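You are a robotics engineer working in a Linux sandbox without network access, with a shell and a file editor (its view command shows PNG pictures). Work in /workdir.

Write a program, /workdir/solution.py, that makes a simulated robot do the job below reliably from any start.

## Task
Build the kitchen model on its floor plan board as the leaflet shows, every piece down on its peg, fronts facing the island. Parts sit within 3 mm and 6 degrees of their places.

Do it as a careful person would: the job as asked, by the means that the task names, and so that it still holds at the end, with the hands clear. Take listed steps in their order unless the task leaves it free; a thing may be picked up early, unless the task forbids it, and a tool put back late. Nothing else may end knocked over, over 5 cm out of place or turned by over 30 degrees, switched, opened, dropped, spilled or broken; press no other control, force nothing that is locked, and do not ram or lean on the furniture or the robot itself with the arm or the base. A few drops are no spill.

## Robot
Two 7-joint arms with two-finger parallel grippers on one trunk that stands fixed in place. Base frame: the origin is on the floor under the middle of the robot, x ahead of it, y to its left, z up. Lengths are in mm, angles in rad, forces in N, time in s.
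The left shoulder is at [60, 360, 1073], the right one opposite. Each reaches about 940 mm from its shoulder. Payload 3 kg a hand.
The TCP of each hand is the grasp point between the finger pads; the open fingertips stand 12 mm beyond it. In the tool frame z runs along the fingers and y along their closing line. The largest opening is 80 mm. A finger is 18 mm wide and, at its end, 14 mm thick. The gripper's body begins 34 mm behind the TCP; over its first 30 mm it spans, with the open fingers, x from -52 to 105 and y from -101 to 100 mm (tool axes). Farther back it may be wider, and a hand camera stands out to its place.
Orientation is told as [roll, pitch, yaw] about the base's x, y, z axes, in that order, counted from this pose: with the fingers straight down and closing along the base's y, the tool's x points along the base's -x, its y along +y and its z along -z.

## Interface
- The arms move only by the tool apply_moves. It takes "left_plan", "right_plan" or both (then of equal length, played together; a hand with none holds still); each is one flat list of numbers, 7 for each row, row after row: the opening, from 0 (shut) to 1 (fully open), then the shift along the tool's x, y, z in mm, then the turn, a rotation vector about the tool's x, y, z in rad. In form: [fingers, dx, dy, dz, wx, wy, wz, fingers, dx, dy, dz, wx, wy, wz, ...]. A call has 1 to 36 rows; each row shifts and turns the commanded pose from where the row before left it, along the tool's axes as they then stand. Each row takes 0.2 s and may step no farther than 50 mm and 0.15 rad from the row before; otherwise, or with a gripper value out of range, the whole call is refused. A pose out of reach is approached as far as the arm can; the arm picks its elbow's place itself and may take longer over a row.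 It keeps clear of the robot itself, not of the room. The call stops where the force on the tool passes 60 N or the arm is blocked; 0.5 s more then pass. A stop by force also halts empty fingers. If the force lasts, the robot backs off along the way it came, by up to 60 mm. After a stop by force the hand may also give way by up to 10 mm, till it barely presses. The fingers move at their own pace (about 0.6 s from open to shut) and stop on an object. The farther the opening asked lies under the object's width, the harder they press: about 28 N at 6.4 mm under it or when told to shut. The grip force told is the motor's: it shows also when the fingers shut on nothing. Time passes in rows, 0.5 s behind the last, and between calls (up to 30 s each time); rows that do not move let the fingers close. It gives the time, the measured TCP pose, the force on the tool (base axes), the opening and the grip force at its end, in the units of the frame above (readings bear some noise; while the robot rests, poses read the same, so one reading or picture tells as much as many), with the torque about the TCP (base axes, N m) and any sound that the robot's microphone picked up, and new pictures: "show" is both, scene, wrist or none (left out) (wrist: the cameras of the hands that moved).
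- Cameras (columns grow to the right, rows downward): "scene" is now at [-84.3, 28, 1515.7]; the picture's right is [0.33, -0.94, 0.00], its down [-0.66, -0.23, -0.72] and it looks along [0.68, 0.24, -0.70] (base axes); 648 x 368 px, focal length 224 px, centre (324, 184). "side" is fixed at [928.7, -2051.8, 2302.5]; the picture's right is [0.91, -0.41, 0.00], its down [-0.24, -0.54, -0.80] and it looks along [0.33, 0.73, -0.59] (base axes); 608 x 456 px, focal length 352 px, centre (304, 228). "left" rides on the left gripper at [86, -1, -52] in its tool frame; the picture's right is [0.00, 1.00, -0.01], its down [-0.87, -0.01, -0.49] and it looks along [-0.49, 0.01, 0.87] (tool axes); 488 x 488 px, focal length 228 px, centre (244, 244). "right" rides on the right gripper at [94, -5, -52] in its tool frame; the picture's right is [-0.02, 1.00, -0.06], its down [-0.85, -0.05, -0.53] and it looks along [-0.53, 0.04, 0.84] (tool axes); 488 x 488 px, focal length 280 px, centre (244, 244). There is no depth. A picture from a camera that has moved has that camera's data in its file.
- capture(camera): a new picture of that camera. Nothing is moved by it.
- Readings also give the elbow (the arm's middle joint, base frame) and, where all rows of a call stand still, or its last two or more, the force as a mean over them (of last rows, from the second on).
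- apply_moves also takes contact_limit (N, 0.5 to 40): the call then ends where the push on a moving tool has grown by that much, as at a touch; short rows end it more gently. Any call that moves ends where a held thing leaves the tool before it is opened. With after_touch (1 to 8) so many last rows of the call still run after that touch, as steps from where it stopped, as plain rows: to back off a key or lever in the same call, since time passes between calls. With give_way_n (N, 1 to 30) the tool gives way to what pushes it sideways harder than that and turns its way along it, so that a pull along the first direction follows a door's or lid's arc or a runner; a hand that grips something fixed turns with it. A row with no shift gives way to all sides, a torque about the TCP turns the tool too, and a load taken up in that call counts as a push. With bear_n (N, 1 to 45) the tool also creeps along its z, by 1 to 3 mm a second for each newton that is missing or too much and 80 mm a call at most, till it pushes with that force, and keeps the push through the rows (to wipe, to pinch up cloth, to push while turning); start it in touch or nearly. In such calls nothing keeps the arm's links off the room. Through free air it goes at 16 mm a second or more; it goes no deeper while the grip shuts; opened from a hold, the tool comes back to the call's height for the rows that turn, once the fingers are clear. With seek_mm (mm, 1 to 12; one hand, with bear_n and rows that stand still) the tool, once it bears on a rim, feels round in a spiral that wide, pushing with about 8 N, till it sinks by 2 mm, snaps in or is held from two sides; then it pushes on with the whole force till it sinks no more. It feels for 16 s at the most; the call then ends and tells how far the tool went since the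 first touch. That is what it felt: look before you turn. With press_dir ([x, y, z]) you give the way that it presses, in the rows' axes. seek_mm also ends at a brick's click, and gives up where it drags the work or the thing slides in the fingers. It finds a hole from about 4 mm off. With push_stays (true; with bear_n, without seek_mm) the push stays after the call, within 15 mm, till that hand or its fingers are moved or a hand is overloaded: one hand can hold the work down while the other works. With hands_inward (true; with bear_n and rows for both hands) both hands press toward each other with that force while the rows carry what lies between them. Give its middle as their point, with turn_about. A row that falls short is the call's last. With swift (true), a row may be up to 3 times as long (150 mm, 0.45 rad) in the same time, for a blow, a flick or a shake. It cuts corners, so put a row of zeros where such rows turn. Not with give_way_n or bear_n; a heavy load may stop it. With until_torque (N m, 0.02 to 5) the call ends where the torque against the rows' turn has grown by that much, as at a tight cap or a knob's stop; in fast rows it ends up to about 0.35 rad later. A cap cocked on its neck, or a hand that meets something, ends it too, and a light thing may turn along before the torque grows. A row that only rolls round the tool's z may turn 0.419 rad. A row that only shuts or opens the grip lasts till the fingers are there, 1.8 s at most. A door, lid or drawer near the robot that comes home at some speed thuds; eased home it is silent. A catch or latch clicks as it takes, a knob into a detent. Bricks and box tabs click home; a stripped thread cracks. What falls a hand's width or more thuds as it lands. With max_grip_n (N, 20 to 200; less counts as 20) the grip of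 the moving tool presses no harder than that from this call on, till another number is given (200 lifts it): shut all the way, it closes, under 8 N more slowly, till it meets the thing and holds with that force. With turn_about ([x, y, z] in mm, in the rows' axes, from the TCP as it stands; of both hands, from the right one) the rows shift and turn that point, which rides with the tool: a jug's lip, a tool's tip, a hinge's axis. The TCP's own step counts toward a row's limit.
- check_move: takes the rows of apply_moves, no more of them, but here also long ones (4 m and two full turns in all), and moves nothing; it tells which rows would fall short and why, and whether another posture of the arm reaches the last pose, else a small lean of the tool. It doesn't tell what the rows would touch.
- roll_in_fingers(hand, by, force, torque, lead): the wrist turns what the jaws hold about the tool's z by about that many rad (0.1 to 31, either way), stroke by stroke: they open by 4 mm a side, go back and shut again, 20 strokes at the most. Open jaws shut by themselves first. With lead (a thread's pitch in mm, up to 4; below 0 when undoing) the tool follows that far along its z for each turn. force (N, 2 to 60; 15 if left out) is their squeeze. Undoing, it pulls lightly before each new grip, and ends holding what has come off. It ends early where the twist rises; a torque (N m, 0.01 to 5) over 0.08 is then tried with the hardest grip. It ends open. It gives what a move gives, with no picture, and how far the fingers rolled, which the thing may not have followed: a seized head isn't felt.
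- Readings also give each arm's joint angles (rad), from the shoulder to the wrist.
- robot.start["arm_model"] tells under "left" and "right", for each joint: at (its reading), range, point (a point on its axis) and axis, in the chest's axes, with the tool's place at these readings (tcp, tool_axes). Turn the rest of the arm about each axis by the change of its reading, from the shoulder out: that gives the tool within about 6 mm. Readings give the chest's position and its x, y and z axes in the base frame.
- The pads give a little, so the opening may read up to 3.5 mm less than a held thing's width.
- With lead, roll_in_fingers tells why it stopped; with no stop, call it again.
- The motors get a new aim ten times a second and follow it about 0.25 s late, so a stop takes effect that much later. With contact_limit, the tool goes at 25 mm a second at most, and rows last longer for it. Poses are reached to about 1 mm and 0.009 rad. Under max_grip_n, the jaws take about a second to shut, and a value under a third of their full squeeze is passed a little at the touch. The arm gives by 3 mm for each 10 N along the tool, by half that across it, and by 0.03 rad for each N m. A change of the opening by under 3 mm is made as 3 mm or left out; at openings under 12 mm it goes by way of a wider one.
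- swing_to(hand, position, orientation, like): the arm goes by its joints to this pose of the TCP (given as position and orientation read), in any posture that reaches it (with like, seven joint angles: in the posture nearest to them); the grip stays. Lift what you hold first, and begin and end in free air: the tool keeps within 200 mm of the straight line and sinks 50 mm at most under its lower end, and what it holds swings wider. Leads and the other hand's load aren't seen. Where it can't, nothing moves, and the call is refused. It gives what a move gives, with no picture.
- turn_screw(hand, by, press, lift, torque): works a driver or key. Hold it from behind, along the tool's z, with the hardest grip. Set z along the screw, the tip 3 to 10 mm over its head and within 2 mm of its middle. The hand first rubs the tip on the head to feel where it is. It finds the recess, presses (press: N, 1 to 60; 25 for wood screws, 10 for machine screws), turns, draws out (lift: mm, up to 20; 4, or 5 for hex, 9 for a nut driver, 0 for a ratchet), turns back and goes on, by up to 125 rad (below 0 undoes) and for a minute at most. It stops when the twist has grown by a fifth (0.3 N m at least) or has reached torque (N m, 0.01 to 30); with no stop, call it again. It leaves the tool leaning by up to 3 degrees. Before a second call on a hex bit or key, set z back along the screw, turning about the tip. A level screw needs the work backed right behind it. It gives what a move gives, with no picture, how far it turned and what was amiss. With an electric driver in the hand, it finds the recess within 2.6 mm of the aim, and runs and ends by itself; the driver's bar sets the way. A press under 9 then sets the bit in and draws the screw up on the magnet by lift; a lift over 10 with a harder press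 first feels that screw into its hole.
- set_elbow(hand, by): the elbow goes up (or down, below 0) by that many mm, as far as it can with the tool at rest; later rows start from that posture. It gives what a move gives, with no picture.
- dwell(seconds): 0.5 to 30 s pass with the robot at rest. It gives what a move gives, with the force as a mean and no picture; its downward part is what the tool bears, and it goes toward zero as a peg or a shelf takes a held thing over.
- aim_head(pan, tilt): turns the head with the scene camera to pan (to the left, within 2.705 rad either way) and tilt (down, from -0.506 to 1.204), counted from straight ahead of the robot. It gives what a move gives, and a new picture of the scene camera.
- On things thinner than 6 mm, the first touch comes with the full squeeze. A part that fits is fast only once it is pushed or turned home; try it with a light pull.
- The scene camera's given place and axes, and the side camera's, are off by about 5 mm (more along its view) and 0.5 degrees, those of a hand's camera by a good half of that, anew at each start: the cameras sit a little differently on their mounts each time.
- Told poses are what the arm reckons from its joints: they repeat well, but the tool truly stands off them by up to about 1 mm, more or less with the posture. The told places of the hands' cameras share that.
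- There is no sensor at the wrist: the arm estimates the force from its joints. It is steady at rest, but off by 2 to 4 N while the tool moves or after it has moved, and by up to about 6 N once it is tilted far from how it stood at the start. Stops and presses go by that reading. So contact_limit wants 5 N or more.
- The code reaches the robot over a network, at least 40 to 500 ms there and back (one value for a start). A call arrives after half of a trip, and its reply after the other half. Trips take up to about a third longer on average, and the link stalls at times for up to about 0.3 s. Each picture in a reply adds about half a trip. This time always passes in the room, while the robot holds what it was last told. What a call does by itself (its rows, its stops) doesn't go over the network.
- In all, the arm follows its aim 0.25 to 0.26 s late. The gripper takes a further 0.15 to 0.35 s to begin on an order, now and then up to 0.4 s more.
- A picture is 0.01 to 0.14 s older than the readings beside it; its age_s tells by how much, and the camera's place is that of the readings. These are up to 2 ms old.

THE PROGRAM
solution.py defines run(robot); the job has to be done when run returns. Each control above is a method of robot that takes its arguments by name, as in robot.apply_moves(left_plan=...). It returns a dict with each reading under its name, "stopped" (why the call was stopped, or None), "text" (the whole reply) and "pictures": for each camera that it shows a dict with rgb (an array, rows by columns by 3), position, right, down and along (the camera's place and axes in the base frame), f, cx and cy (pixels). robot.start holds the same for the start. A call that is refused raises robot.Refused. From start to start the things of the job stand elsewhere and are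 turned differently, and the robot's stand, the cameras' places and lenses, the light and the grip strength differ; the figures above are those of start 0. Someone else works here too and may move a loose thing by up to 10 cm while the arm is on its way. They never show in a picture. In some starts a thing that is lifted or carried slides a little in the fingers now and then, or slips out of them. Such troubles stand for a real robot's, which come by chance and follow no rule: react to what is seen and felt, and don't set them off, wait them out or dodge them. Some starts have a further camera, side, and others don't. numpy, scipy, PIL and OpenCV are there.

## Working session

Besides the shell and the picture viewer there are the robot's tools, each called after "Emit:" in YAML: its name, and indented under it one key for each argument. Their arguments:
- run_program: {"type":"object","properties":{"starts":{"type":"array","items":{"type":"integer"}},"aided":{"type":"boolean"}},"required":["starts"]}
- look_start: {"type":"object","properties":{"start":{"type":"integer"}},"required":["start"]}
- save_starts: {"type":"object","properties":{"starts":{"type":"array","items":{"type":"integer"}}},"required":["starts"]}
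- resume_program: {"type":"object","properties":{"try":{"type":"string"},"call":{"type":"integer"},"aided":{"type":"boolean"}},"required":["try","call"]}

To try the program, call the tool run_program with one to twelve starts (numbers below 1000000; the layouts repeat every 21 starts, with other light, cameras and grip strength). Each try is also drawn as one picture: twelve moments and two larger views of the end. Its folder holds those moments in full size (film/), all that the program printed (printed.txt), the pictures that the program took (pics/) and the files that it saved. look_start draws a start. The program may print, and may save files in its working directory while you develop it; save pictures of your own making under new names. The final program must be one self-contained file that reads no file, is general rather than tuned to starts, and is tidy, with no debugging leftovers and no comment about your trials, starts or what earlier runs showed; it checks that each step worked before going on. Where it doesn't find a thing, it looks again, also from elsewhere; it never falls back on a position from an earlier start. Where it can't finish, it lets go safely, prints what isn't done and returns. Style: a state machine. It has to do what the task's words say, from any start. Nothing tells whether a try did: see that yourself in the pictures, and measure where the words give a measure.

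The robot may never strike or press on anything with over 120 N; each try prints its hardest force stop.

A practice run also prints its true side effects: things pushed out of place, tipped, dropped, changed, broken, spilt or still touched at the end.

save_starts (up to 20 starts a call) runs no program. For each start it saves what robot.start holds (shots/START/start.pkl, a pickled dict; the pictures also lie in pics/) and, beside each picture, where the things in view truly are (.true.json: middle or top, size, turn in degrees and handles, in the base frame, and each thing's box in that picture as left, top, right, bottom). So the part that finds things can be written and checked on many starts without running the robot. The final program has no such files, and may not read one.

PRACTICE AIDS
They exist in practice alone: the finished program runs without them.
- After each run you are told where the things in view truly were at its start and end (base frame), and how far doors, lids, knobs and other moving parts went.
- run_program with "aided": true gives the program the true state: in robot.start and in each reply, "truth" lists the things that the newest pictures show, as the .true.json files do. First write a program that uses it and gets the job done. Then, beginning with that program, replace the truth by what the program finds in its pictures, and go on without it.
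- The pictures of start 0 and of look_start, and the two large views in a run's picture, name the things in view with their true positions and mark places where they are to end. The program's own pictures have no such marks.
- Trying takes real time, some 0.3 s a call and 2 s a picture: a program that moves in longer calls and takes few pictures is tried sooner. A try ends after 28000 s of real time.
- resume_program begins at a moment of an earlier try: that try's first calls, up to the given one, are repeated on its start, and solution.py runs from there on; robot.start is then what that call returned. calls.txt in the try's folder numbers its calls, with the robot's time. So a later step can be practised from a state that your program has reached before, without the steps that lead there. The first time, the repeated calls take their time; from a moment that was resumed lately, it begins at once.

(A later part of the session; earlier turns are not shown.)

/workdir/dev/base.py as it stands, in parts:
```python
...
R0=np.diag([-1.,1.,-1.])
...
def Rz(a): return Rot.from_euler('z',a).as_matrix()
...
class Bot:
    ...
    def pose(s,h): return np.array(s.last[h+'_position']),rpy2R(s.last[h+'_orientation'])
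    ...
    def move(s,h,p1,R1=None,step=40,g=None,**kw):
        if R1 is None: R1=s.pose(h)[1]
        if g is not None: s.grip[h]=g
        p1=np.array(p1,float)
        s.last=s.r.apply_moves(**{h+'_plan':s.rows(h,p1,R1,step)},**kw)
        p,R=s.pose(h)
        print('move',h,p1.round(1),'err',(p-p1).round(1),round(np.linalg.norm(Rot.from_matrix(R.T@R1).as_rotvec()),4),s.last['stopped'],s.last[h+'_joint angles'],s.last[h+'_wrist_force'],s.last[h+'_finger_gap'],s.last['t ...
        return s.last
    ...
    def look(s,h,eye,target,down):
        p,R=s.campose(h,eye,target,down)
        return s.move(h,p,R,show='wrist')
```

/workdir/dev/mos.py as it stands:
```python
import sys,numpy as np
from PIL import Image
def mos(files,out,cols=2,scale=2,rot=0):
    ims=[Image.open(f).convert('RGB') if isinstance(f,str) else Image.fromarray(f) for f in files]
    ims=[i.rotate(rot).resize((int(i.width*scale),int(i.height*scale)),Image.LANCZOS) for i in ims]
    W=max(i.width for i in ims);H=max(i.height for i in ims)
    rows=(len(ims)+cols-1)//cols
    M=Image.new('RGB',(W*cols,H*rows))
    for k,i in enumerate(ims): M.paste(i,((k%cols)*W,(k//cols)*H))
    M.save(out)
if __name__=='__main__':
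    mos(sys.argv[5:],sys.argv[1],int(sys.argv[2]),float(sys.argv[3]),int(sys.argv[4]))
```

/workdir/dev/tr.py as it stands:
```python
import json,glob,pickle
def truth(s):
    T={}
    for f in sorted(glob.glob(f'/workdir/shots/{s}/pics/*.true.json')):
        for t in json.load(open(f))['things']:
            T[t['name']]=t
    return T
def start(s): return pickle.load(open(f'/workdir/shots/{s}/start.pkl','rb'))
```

View /tmp/a.png

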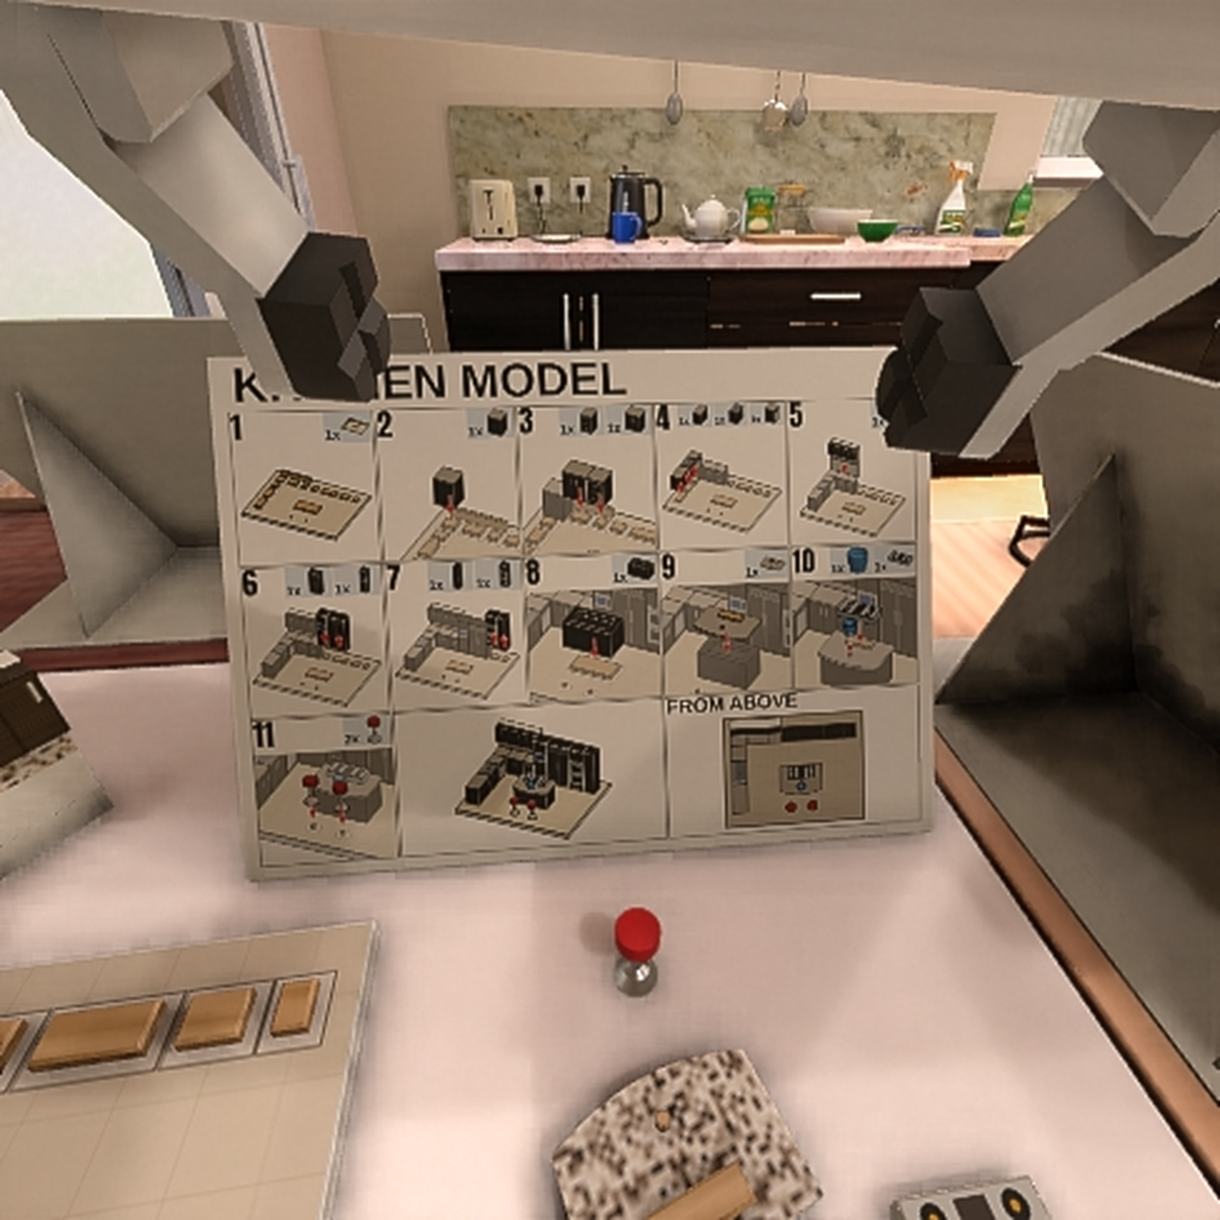

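View /tmp/c.png

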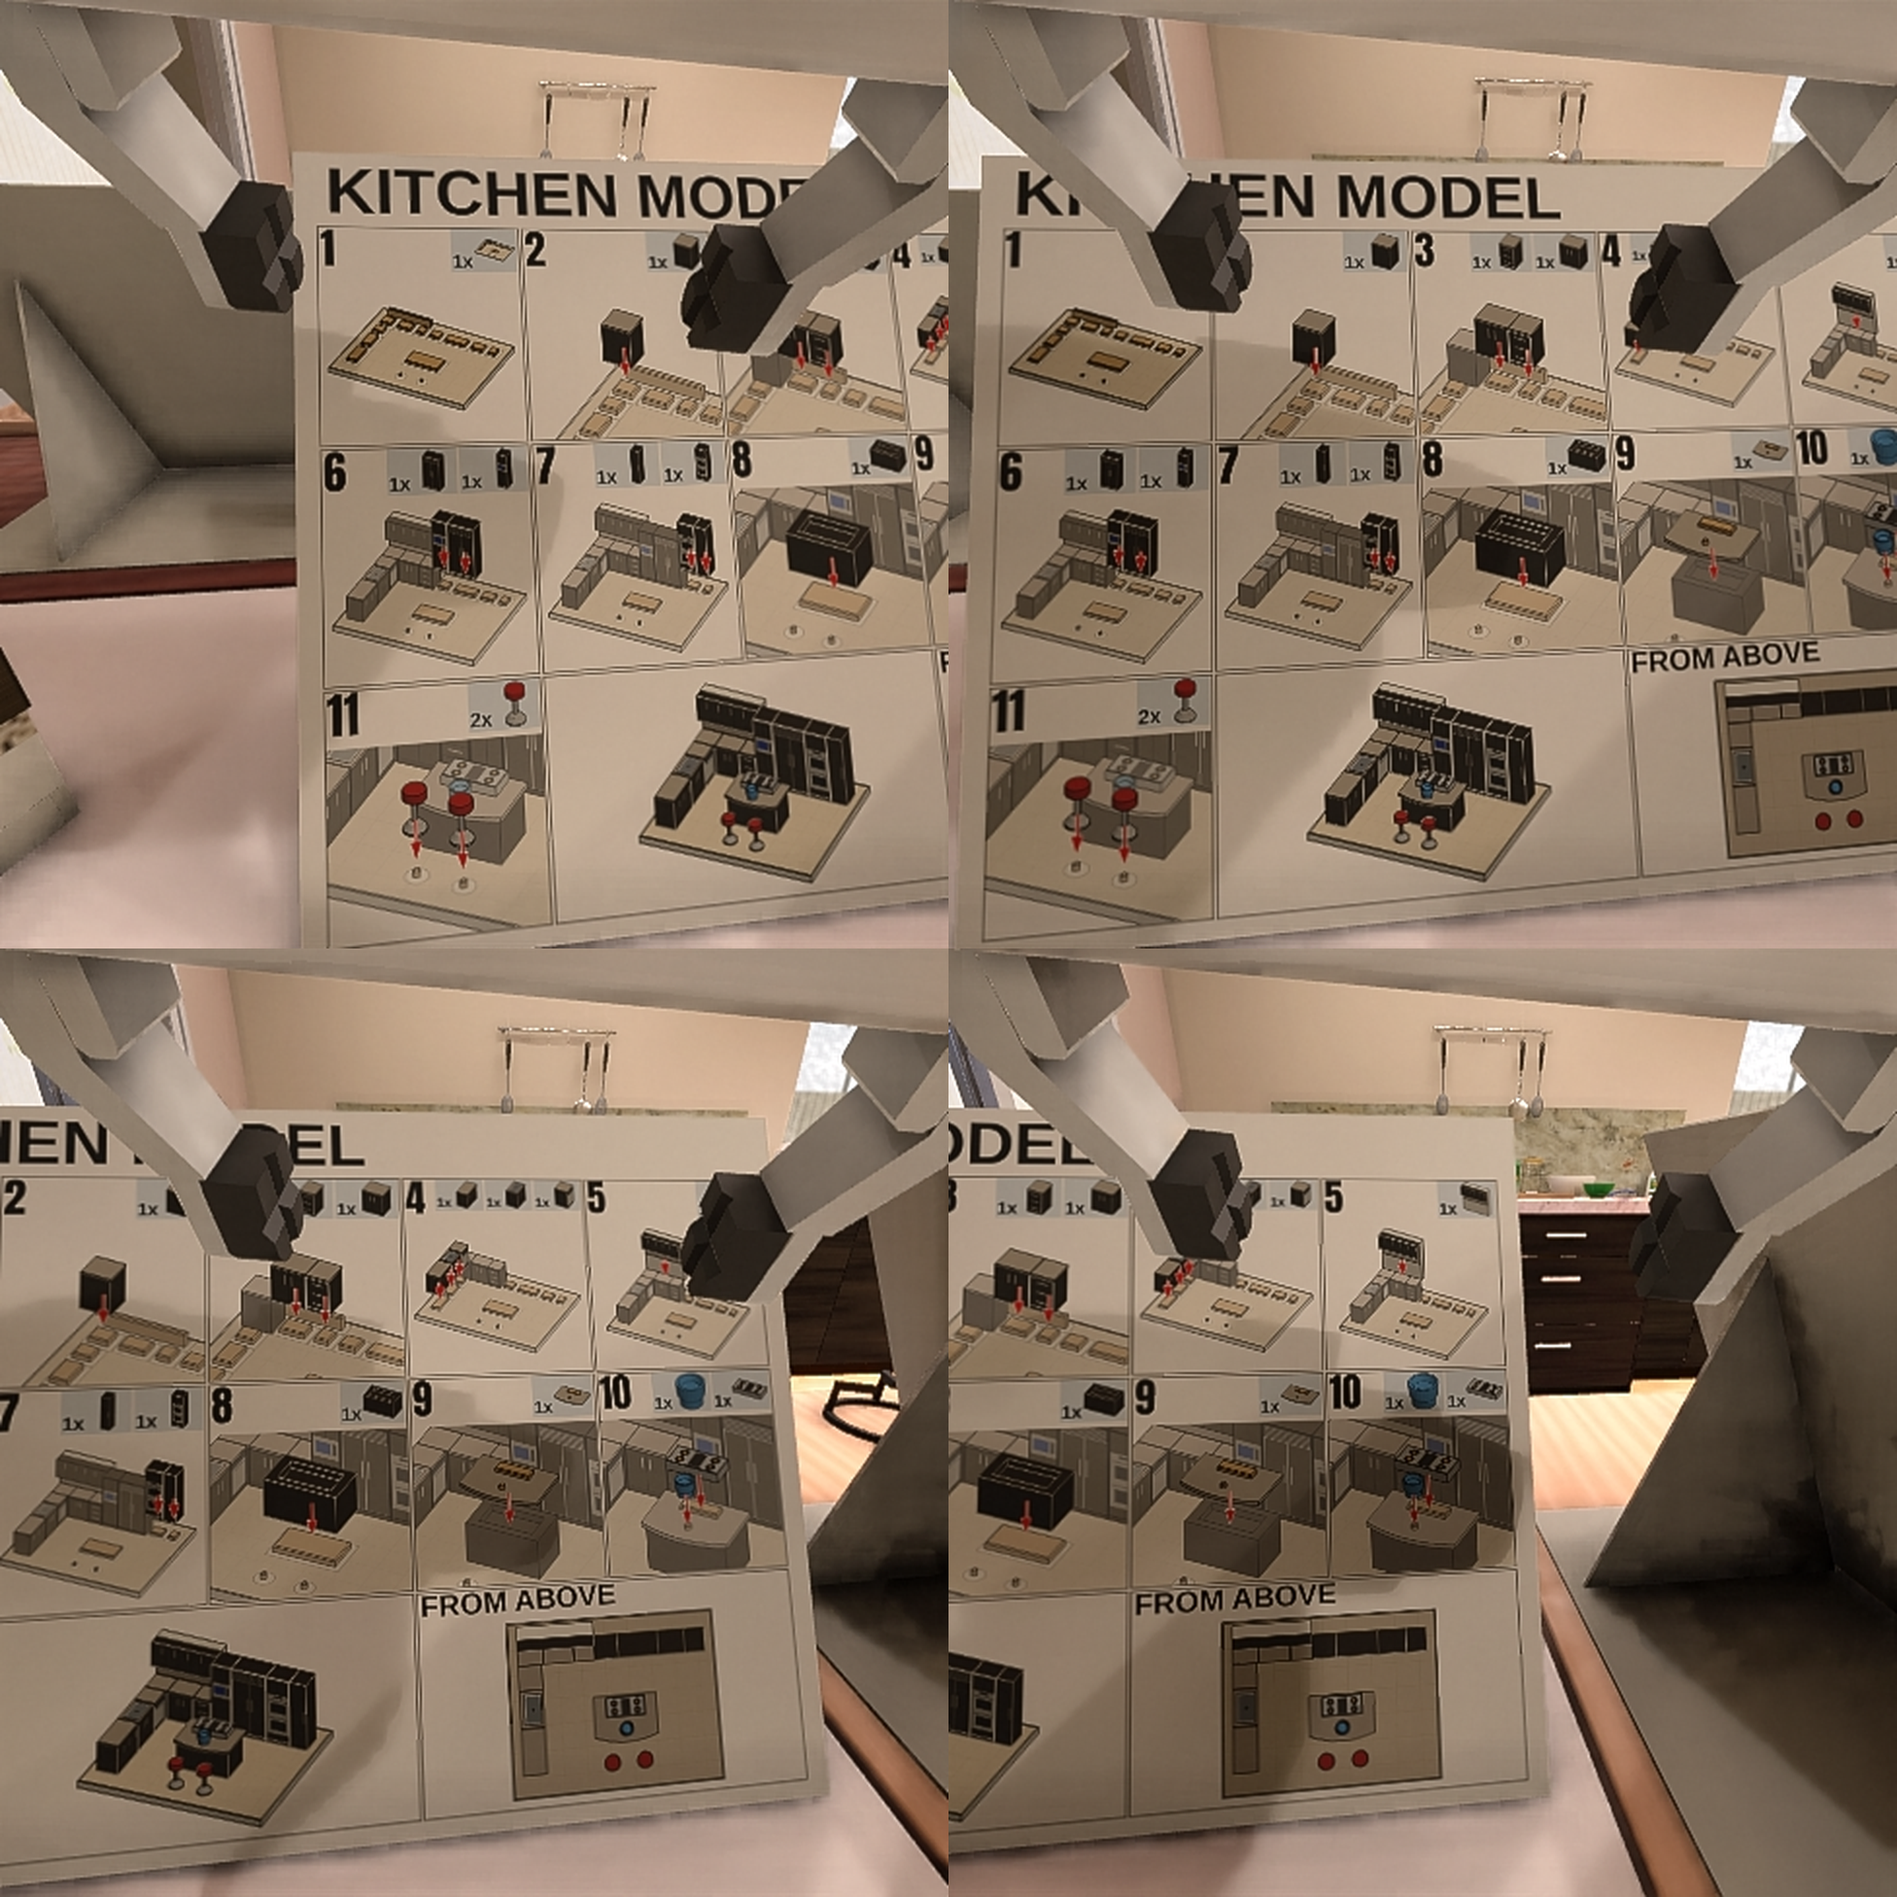

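```bash
cd /workdir/runs/004_start12/pics; python3 /workdir/dev/mos.py /tmp/a.png 1 2.6 180 019_left.png;  python3 /workdir/dev/mos.py /tmp/b.png 2 1.6 180 022_left.png 023_left.png 026_left.png 027_left.png; ls
```

```text
000_left.json
000_left.png
000_right.json
000_right.png
000_scene.json
000_scene.png
000_side.json
000_side.png
002_right.json
002_right.png
003_right.json
003_right.png
004_right.json
004_right.png
006_right.json
006_right.png
007_right.json
007_right.png
008_right.json
008_right.png
009_right.json
009_right.png
011_right.json
011_right.png
012_right.json
012_right.png
013_right.json
013_right.png
014_right.json
014_right.png
016_right.json
016_right.png
017_right.json
017_right.png
019_left.json
019_left.png
021_left.json
021_left.png
022_left.json
022_left.png
023_left.json
023_left.png
024_left.json
024_left.png
026_left.json
026_left.png
027_left.json
027_left.png
```

View /tmp/a.png

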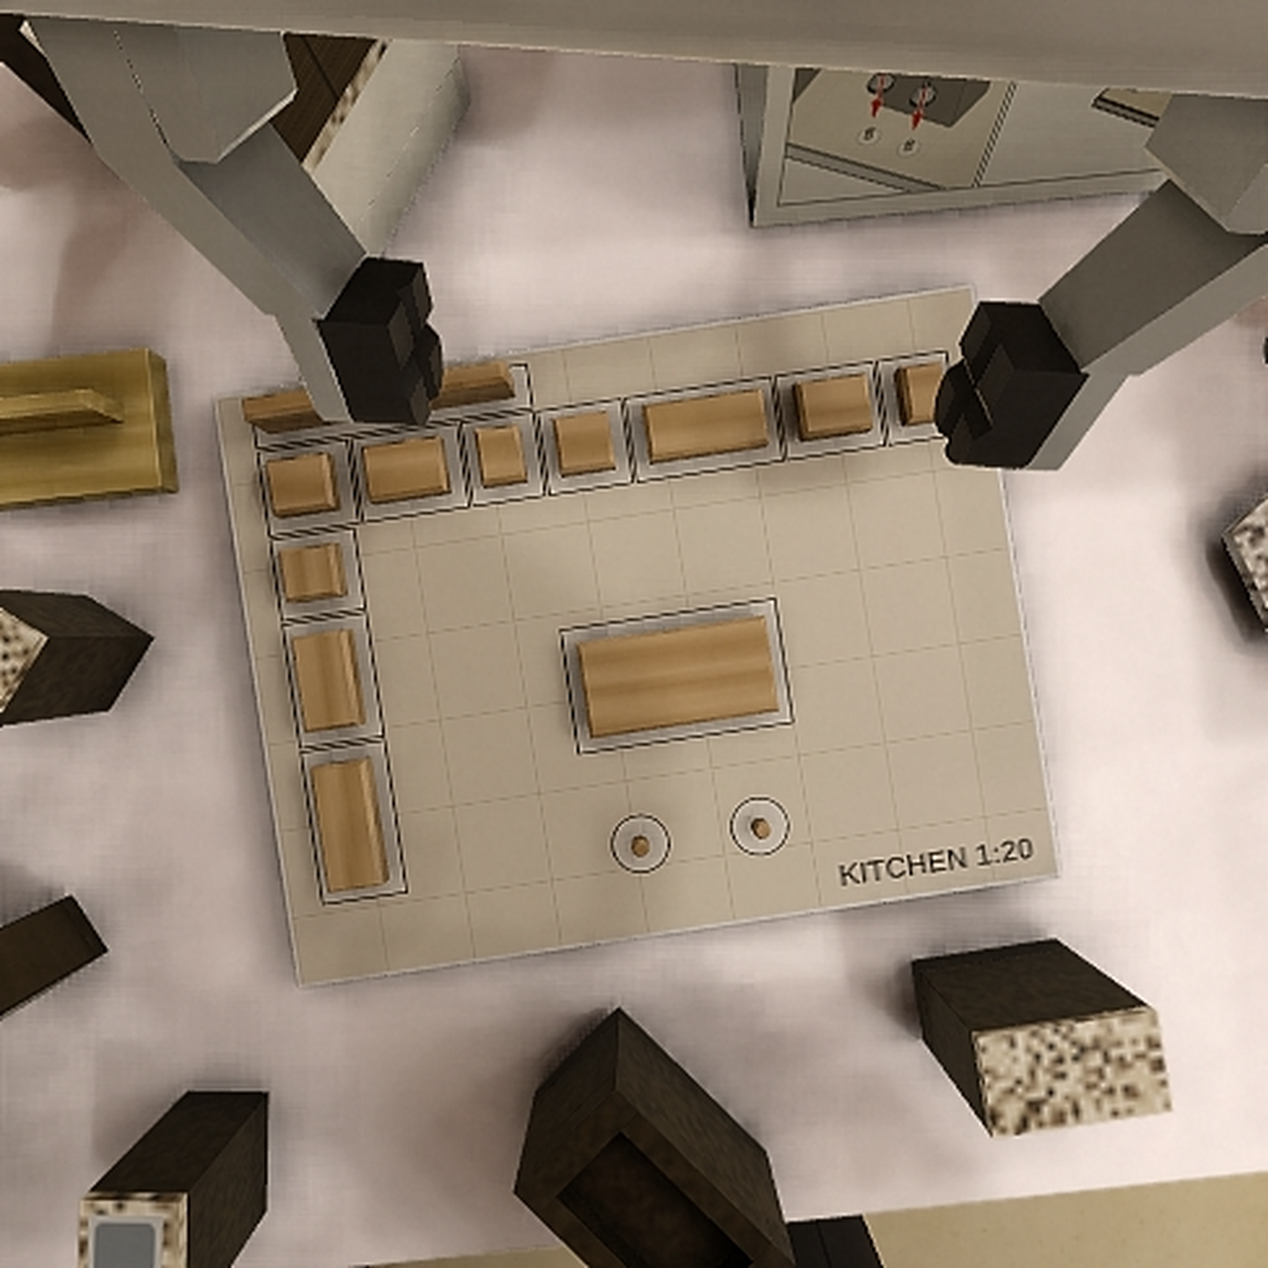

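View /tmp/b.png

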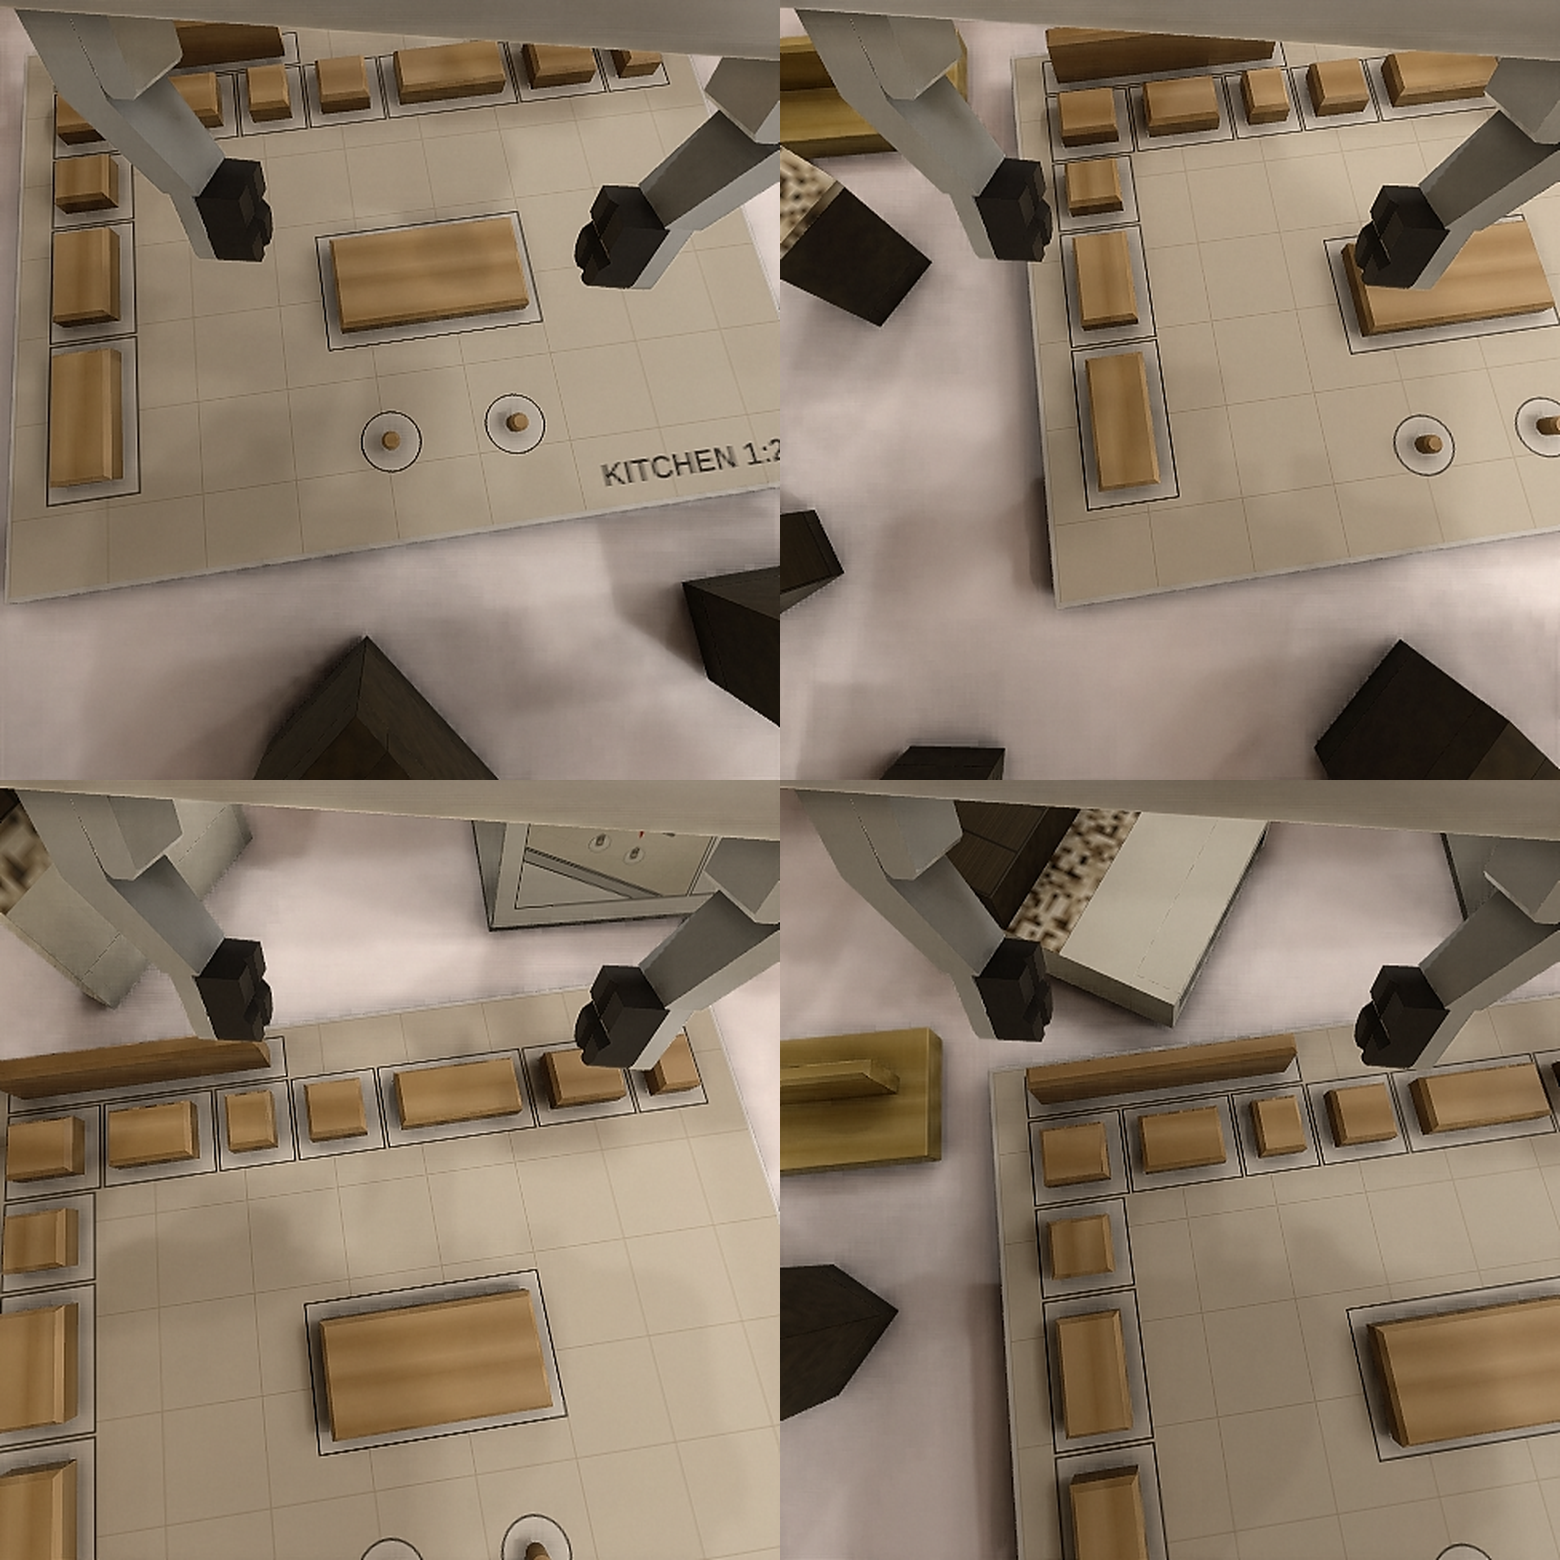

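```bash
cd /workdir/dev; pip list 2>/dev/null | head -50; which gcc g++ cc; python3 -c "
from tr import *
import numpy as np
for s in range(21):
    T=truth(s)
    far=[]
    for n,t in T.items():
        c=np.array(t['centre'][:2]); d=min(np.linalg.norm(c-[60,360]),np.linalg.norm(c-[60,-360]))
        if d>770: far.append((n.split()[-2],int(d)))
    w=T['cupboard wall block']
    print(s,w['centre'],w['yaw'],w['tilt'],far)
"
cat base.py > ../solution.py; cat >> ../solution.py <<'E'
def run(robot):
    b=Bot(robot)
    T={t['name']:t for t in robot.start['truth']}
    w=np.array(T['cupboard wall block']['centre'])
    log=[]
    def rec(r,h):
        log.append(dict(h=h,pic=r['pictures'][h],L=b.pose('left'),R=b.pose('right'),truth=r['truth']))
    b.move('right',[420,-300,1120])
    b.move('left',[500,380,1100])
    for yaw,dx,dy in ((0,-60,0),(0.8,-20,-20),(1.5,0,-30),(1.5,40,60),(0,40,0),(-0.8,-20,20),(-1.5,0,30)):
        p=np.array([w[0]+dx,w[1]+dy,900])
        d=p[:2]-[60,360]; n=np.linalg.norm(d)
        if n>785: p[:2]=[60,360]+d*785/n
        rec(b.move('left',p,Rz(yaw)@R0,show='wrist'),'left')
    b.move('left',[500,380,1100],R0)
    if T['floor plan board']['centre'][0]==725:
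        b.move('left',[480,150,1150],R0)
        for yaw in (0,np.pi/2,-np.pi/2,np.pi/4):
            b.move('left',[480,150,1150],Rz(yaw*0.5)@R0)
            b.move('left',[480,150,1150],Rz(yaw)@R0)
            rec(b.look('right',[480,-200,1190],[480,150,1190],[0,0,1]),'right')
    pickle.dump(log,open('log.pkl','wb'))
E
```

```text
0 [780.0, 425.0, 799.0] 51.0 0 [('sink', 828), ('hob', 873), ('bowl', 791)]
1 [856.0, 388.0, 773.0] -168.0 98 [('wall', 796)]
2 [823.0, 463.0, 784.0] -174.0 0 [('hob', 823)]
3 [661.0, 444.0, 792.0] -157.0 0 [('corner', 804), ('microwave', 868), ('oven', 892)]
4 [550.0, 444.0, 788.0] 160.0 0 []
5 [846.0, 544.0, 747.0] -111.0 86 [('microwave', 887), ('wall', 807), ('island', 849), ('bowl', 792)]
6 [611.0, 471.0, 789.0] 45.0 0 []
7 [602.0, 524.0, 796.0] 100.0 0 [('corner', 811), ('microwave', 850), ('oven', 841), ('island', 794)]
8 [906.0, 468.0, 757.0] 0.0 78 [('drawer', 848), ('wall', 852), ('island', 771), ('hob', 812), ('bowl', 773)]
9 [513.0, 306.0, 802.0] -12.0 0 []
10 [399.0, 529.0, 796.0] 147.0 0 []
11 [734.0, 311.0, 798.0] -149.0 0 []
12 [657.0, 194.0, 798.0] -30.0 0 []
13 [639.0, 338.0, 762.0] -169.0 78 []
14 [814.0, 452.0, 745.0] -172.0 87 [('microwave', 886), ('pantry', 891)]
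15 [625.0, 415.0, 795.0] 128.0 0 []
16 [506.0, 353.0, 796.0] 61.0 0 [('microwave', 828)]
17 [729.0, 187.0, 781.0] -54.0 0 []
18 [421.0, 519.0, 801.0] -6.0 0 [('corner', 813)]
19 [917.0, 341.0, 802.0] -106.0 0 [('oven', 832), ('pantry', 792), ('wall', 857)]
20 [700.0, 353.0, 763.0] 170.0 87 []which: no gcc in (/usr/local/sbin:/usr/local/bin:/usr/sbin:/usr/bin:/sbin:/bin)
which: no g++ in (/usr/local/sbin:/usr/local/bin:/usr/sbin:/usr/bin:/sbin:/bin)
which: no cc in (/usr/local/sbin:/usr/local/bin:/usr/sbin:/usr/bin:/sbin:/bin)
```

Emit:
run_program:
  starts: [1,13,14]
  aided: true

```text
start 1: the program ran to its end; ended at 27 s after 10 calls; force stops 0; side effects: none; picture: runs/005_start1/film.png
truly, at the start (base frame, mm): floor plan board middle [625.0, 108.0, 764.0], turned -81.0 degrees; corner block middle [476.0, 472.0, 773.0], turned 29.0 degrees; narrow cabinet block middle [569.0, -150.0, 773.0], turned 25.0 degrees; drawer block middle [560.0, -295.0, 773.0], turned 10.0 degrees; dishwasher block middle [720.0, -136.0, 773.0], turned -104.0 degrees; sink block middle [418.0, 266.0, 773.0], turned 149.0 degrees; wide cabinet block middle [501.0, 382.0, 773.0], turned 11.0 degrees; microwave block middle [599.0, 363.0, 806.0], turned -59.0 degrees; fridge block middle [681.0, 326.0, 806.0], turned 130.0 degrees; oven block middle [561.0, 300.0, 806.0], turned 126.0 degrees; pantry block middle [502.0, 273.0, 806.0], turned 102.0 degrees; cupboard wall block middle [856.0, 388.0, 773.0], turned -168.0 degrees; island block middle [479.0, -223.0, 772.0], turned -89.0 degrees; model island slab middle [634.0, -274.0, 757.0], turned -178.0 degrees; hob block middle [653.0, -199.0, 754.0], turned 0.0 degrees; model bowl piece middle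 [750.0, -228.0, 757.0], turned -68.0 degrees
truly, at the end (base frame, mm): floor plan board middle [625.0, 108.0, 764.0], turned -81.0 degrees; corner block middle [476.0, 472.0, 773.0], turned 29.0 degrees; narrow cabinet block middle [569.0, -150.0, 773.0], turned 25.0 degrees; drawer block middle [560.0, -295.0, 773.0], turned 10.0 degrees; dishwasher block middle [720.0, -136.0, 773.0], turned -104.0 degrees; sink block middle [418.0, 266.0, 773.0], turned 149.0 degrees; wide cabinet block middle [501.0, 382.0, 773.0], turned 11.0 degrees; microwave block middle [599.0, 363.0, 806.0], turned -59.0 degrees; fridge block middle [681.0, 326.0, 806.0], turned 130.0 degrees; oven block middle [561.0, 300.0, 806.0], turned 126.0 degrees; pantry block middle [502.0, 273.0, 806.0], turned 102.0 degrees; cupboard wall block middle [856.0, 388.0, 773.0], turned -168.0 degrees; island block middle [479.0, -223.0, 772.0], turned -89.0 degrees; model island slab middle [634.0, -274.0, 757.0], turned -178.0 degrees; hob block middle [653.0, -199.0, 754.0], turned 0.0 degrees; model bowl piece middle [750.0, -228.0, 757.0], turned -68.0 degrees
move right [ 420. -300. 1120.] err [ 0.5  0.2 -0.1] 0.0 None [0.099, -0.606, 0.058, 2.522, 0.031, 1.223, 0.138] [1.9, -0.9, 0.0] 79.9 2.9
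move left [ 500.  380. 1100.] err [ 0.   0.5 -0.2] 0.0036 None [0.002, -0.349, -0.045, 2.367, -0.016, 1.121, -0.035] [0.5, 0.0, -1.7] 79.9 4.5
move left [796. 388. 900.] err [-1.4  0.3 -1.4] 0.002 None [-0.012, 0.77, -0.037, 1.368, 0.03, 1.005, -0.054] [0.6, 0.3, -1.8] 79.9 7.4
move left [836. 368. 900.] err [ 1.  -0.4  0.8] 0.0054 None [0.084, 0.956, -0.161, 1.038, 0.147, 1.157, 0.733] [-1.0, 0.2, -0.8] 79.9 10.1
move left [845. 358. 900.] err [0.1 0.4 0.3] 0.0067 None [0.147, 1.012, -0.265, 0.958, 0.236, 1.194, 1.419] [0.1, -0.1, 0.3] 79.9 12.5
move left [840.7 442.2 900. ] err [-0.3 -1.  -0.4] 0.0086 None [0.042, 1.011, -0.269, 0.963, 0.243, 1.192, 1.299] [-0.2, 0.0, -0.7] 79.9 14.3
move left [844.6 386.3 900. ] err [ 1.   1.3 -0.9] 0.003 None [-0.017, 1.004, -0.033, 0.949, 0.03, 1.187, -0.044] [-0.3, 0.7, -0.9] 79.9 17.9
move left [836. 408. 900.] err [-0.6 -0.5  0.7] 0.0073 None [-0.115, 0.956, 0.093, 1.033, -0.08, 1.159, -0.834] [0.5, -1.3, -0.2] 79.9 20.6
move left [842.9 417.  900. ] err [ 0.1  0.3 -0.6] 0.007 None [-0.178, 1.005, 0.194, 0.962, -0.178, 1.187, -1.499] [0.2, -0.4, 0.4] 79.9 23.0
move left [ 500.  380. 1100.] err [0.4 0.9 1. ] 0.0057 None [-0.183, -0.346, 0.122, 2.358, 0.051, 1.131, -0.089] [0.4, 1.2, -0.5] 79.9 26.8

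start 13: the program ran to its end; ended at 22 s after 10 calls; force stops 0; side effects: none; picture: runs/005_start13/film.png
truly, at the start (base frame, mm): floor plan board middle [549.0, 107.0, 759.0], turned 153.0 degrees; corner block middle [440.0, 517.0, 767.0], turned 112.0 degrees; narrow cabinet block middle [496.0, -252.0, 767.0], turned -16.0 degrees; drawer block middle [384.0, -231.0, 767.0], turned 26.0 degrees; dishwasher block middle [653.0, 430.0, 767.0], turned -126.0 degrees; sink block middle [355.0, 412.0, 767.0], turned -103.0 degrees; wide cabinet block middle [420.0, -164.0, 767.0], turned -127.0 degrees; microwave block middle [350.0, 138.0, 797.0], turned 5.0 degrees; fridge block middle [382.0, 253.0, 797.0], turned -159.0 degrees; oven block middle [370.0, 350.0, 797.0], turned -156.0 degrees; pantry block middle [436.0, 442.0, 797.0], turned -55.0 degrees; cupboard wall block middle [639.0, 338.0, 762.0], turned -169.0 degrees; island block middle [600.0, -268.0, 766.0], turned 108.0 degrees; model island slab middle [559.0, -122.0, 753.0], turned -80.0 degrees; hob block middle [636.0, -126.0, 750.0], turned -82.0 degrees; model stool piece middle [480.0, -315.0, 763.0], turned 25.0 degrees
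truly, at the end (base frame, mm): floor plan board middle [549.0, 107.0, 759.0], turned 153.0 degrees; corner block middle [440.0, 517.0, 767.0], turned 112.0 degrees; narrow cabinet block middle [496.0, -252.0, 767.0], turned -16.0 degrees; drawer block middle [384.0, -231.0, 767.0], turned 26.0 degrees; dishwasher block middle [653.0, 430.0, 767.0], turned -126.0 degrees; sink block middle [355.0, 412.0, 767.0], turned -103.0 degrees; wide cabinet block middle [420.0, -164.0, 767.0], turned -127.0 degrees; microwave block middle [350.0, 138.0, 797.0], turned 5.0 degrees; fridge block middle [382.0, 253.0, 797.0], turned -159.0 degrees; oven block middle [370.0, 350.0, 797.0], turned -156.0 degrees; pantry block middle [436.0, 442.0, 797.0], turned -55.0 degrees; cupboard wall block middle [639.0, 338.0, 762.0], turned -169.0 degrees; island block middle [600.0, -268.0, 766.0], turned 108.0 degrees; model island slab middle [559.0, -122.0, 753.0], turned -80.0 degrees; hob block middle [636.0, -126.0, 750.0], turned -82.0 degrees; model bowl piece middle [436.0, -211.0, 752.0], turned -158.0 degrees
move right [ 420. -300. 1120.] err [ 0.2  0.4 -0.5] 0.002 None [0.175, -0.607, -0.009, 2.527, -0.005, 1.218, 0.169] [0.7, 0.3, 1.5] 80.0 2.2
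move left [ 500.  380. 1100.] err [-0.7 -0.1  0.7] 0.0049 None [0.01, -0.351, -0.052, 2.365, -0.017, 1.126, -0.031] [0.5, -1.1, -1.2] 80.0 3.6
move left [579. 338. 900.] err [-0.1  0.6 -1. ] 0.004 None [0.051, 0.185, -0.009, 2.327, 0.002, 0.632, 0.04] [-0.7, -0.7, -0.7] 80.0 5.4
move left [619. 318. 900.] err [-0.2 -0.2  0.4] 0.0089 None [0.168, 0.279, -0.091, 2.183, 0.035, 0.677, 0.86] [-0.6, 0.0, -1.2] 80.0 7.5
move left [639. 308. 900.] err [ 0.2 -0.3 -1. ] 0.0051 None [0.271, 0.339, -0.182, 2.1, 0.086, 0.71, 1.529] [-1.4, 0.5, -0.8] 80.0 9.3
move left [679. 398. 900.] err [-0.1 -1.3  0.6] 0.0041 None [0.138, 0.436, -0.209, 1.944, 0.131, 0.773, 1.351] [0.4, -0.7, -0.6] 80.0 11.3
move left [679. 338. 900.] err [ 0.3  1.2 -1.2] 0.006 None [-0.012, 0.431, 0.049, 1.946, -0.033, 0.77, 0.058] [0.2, -0.7, 0.2] 80.0 15.1
move left [619. 358. 900.] err [-0.7  0.3  0. ] 0.0042 None [-0.169, 0.279, 0.171, 2.19, -0.072, 0.674, -0.75] [0.6, -1.6, -0.8] 80.0 17.2
move left [639. 368. 900.] err [1.  0.1 0.7] 0.003 None [-0.269, 0.339, 0.26, 2.103, -0.127, 0.716, -1.429] [-0.7, -0.9, -1.3] 80.0 19.0
move left [ 500.  380. 1100.] err [-0.6 -0.9 -0.7] 0.0076 None [-0.291, -0.356, 0.227, 2.363, 0.089, 1.127, -0.11] [0.6, -0.5, -1.8] 80.0 22.2

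start 14: the program ran to its end; ended at 48 s after 23 calls; force stops 0; side effects: none; picture: runs/005_start14/film.png
truly, at the start (base frame, mm): floor plan board middle [725.0, 147.0, 745.0], turned -84.0 degrees; corner block middle [706.0, 552.0, 754.0], turned -162.0 degrees; narrow cabinet block middle [794.0, -198.0, 754.0], turned 9.0 degrees; drawer block middle [570.0, 313.0, 754.0], turned -93.0 degrees; dishwasher block middle [732.0, 344.0, 754.0], turned -43.0 degrees; sink block middle [570.0, 146.0, 754.0], turned 81.0 degrees; wide cabinet block middle [669.0, -98.0, 754.0], turned -59.0 degrees; microwave block middle [921.0, 148.0, 786.0], turned -121.0 degrees; fridge block middle [609.0, 391.0, 786.0], turned 64.0 degrees; oven block middle [602.0, 523.0, 786.0], turned -164.0 degrees; pantry block middle [945.0, 249.0, 786.0], turned -2.0 degrees; cupboard wall block middle [814.0, 452.0, 745.0], turned -172.0 degrees; island block middle [583.0, -147.0, 753.0], turned 131.0 degrees; model island slab middle [727.0, -211.0, 738.0], turned 82.0 degrees; hob block middle [606.0, -267.0, 735.0], turned -104.0 degrees; model bowl piece middle [680.0, -155.0, 738.0], turned -139.0 degrees
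truly, at the end (base frame, mm): floor plan board middle [725.0, 147.0, 745.0], turned -84.0 degrees; corner block middle [706.0, 552.0, 754.0], turned -162.0 degrees; narrow cabinet block middle [794.0, -198.0, 754.0], turned 9.0 degrees; drawer block middle [570.0, 313.0, 754.0], turned -93.0 degrees; dishwasher block middle [732.0, 344.0, 754.0], turned -43.0 degrees; sink block middle [570.0, 146.0, 754.0], turned 81.0 degrees; wide cabinet block middle [669.0, -98.0, 754.0], turned -59.0 degrees; microwave block middle [921.0, 148.0, 786.0], turned -121.0 degrees; fridge block middle [609.0, 391.0, 786.0], turned 64.0 degrees; oven block middle [602.0, 523.0, 786.0], turned -164.0 degrees; pantry block middle [945.0, 249.0, 786.0], turned -2.0 degrees; cupboard wall block middle [814.0, 452.0, 745.0], turned -172.0 degrees; island block middle [583.0, -147.0, 753.0], turned 131.0 degrees; model island slab middle [727.0, -211.0, 738.0], turned 82.0 degrees; hob block middle [606.0, -267.0, 735.0], turned -104.0 degrees; model stool piece middle [744.0, -24.0, 750.0], turned 131.0 degrees
28 None [-0.044, 1.016, -0.272, 0.951, 0.25, 1.203, 1.216] [0.0, -1.1, -0.6] 79.9 10.7
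move left [839.8 450.4 900. ] err [ 0.  -0.1  0.3] 0.0073 None [-0.093, 0.995, -0.04, 0.963, 0.028, 1.182, -0.126] [-0.5, 2.0, 2.0] 79.9 13.7
move left [794. 472. 900.] err [ 0.5 -0.6 -0.1] 0.0081 None [-0.22, 0.801, 0.094, 1.314, -0.075, 1.033, -0.918] [0.1, -1.0, 0.0] 79.9 15.8
move left [814. 482. 900.] err [-0.2  0.6  0.3] 0.0082 None [-0.291, 0.892, 0.204, 1.164, -0.182, 1.1, -1.574] [0.1, -1.6, 0.0] 79.9 17.7
move left [ 500.  380. 1100.] err [ 1.6 -0.4  0.3] 0.0054 None [-0.223, -0.344, 0.164, 2.354, 0.061, 1.133, -0.096] [0.2, -1.4, 0.9] 79.9 21.5
move left [ 480.  150. 1150.] err [ 0.5 -1.1  0.8] 0.0054 None [-0.038, -0.318, 0.45, 2.171, 0.141, 1.257, 0.349] [1.3, -0.6, 0.1] 79.9 23.4
move left [ 480.  150. 1150.] err [-1.4  1.  -0.9] 0.0028 None [-0.038, -0.323, 0.447, 2.18, 0.143, 1.257, 0.344] [0.1, -0.4, 0.9] 79.9 25.0
move left [ 480.  150. 1150.] err [-0.3  0.4 -0.1] 0.0073 None [-0.038, -0.312, 0.447, 2.168, 0.143, 1.269, 0.346] [1.4, 0.4, 0.2] 79.9 25.8
move right [ 477.2 -110.1 1231.7] err [0.3 0.6 0.4] 0.0061 None [1.086, -0.506, -0.688, 2.265, 0.675, 1.044, -1.436] [-0.4, 1.7, 0.0] 79.9 29.2
move left [ 480.  150. 1150.] err [-0.6  0.2  0.1] 0.0028 None [-0.14, -0.337, 0.534, 2.173, 0.178, 1.265, 1.103] [0.8, -2.1, 1.0] 79.9 31.3
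move left [ 480.  150. 1150.] err [-0.1 -0.4 -0.7] 0.0043 None [-0.291, -0.368, 0.665, 2.168, 0.234, 1.276, 1.838] [1.2, -0.8, 0.5] 79.9 33.3
move right [ 477.2 -110.1 1231.7] err [ 0.   0.1 -0.2] 0.0061 None [1.08, -0.51, -0.681, 2.271, 0.668, 1.035, -1.436] [-0.4, 1.8, 0.5] 79.9 34.1
move left [ 480.  150. 1150.] err [ 0.1 -0.2 -0.4] 0.0041 None [0.075, -0.304, 0.349, 2.175, 0.106, 1.251, -0.405] [-0.2, 0.5, -0.4] 79.9 38.6
move left [ 480.  150. 1150.] err [-0.1  0.   0.1] 0.0062 None [0.18, -0.295, 0.257, 2.173, 0.07, 1.253, -1.168] [0.5, -0.4, -0.2] 79.9 40.6
move right [ 477.2 -110.1 1231.7] err [-0.1  0.  -0.1] 0.0037 None [1.08, -0.51, -0.681, 2.271, 0.668, 1.037, -1.436] [0.3, 2.0, 1.3] 79.9 41.4
move left [ 480.  150. 1150.] err [-0.3 -0.4  0.5] 0.0013 None [-0.096, -0.326, 0.499, 2.169, 0.162, 1.265, 0.726] [1.0, -1.3, 0.6] 79.9 45.3
move left [ 480.  150. 1150.] err [0.3 0.  0. ] 0.0074 None [-0.148, -0.333, 0.543, 2.169, 0.178, 1.267, 1.094] [-2.2, -0.4, 0.5] 79.9 46.7
move right [ 477.2 -110.1 1231.7] err [ 0.   0.  -0.2] 0.0055 None [1.082, -0.506, -0.682, 2.267, 0.67, 1.045, -1.429] [-0.2, 2.4, 1.2] 79.9 47.5
```

```bash
cd /workdir/dev; ls ../runs/005_start1; python3 -c "
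import pickle
from mos import mos
ims=[]
for s in (1,13,14):
    L=pickle.load(open(f'../runs/005_start{s}/log.pkl','rb'))
    ims+=[L[i]['pic']['rgb'] for i in (4,2,6)]
mos(ims,'/tmp/a.png',3,1.1,180)
mos([l['pic']['rgb'] for l in L[7:]],'/tmp/b.png',2,1.4,180)
"
```

```text
calls.txt
film
film.png
log.pkl
pics
printed.txt
solution.py
```

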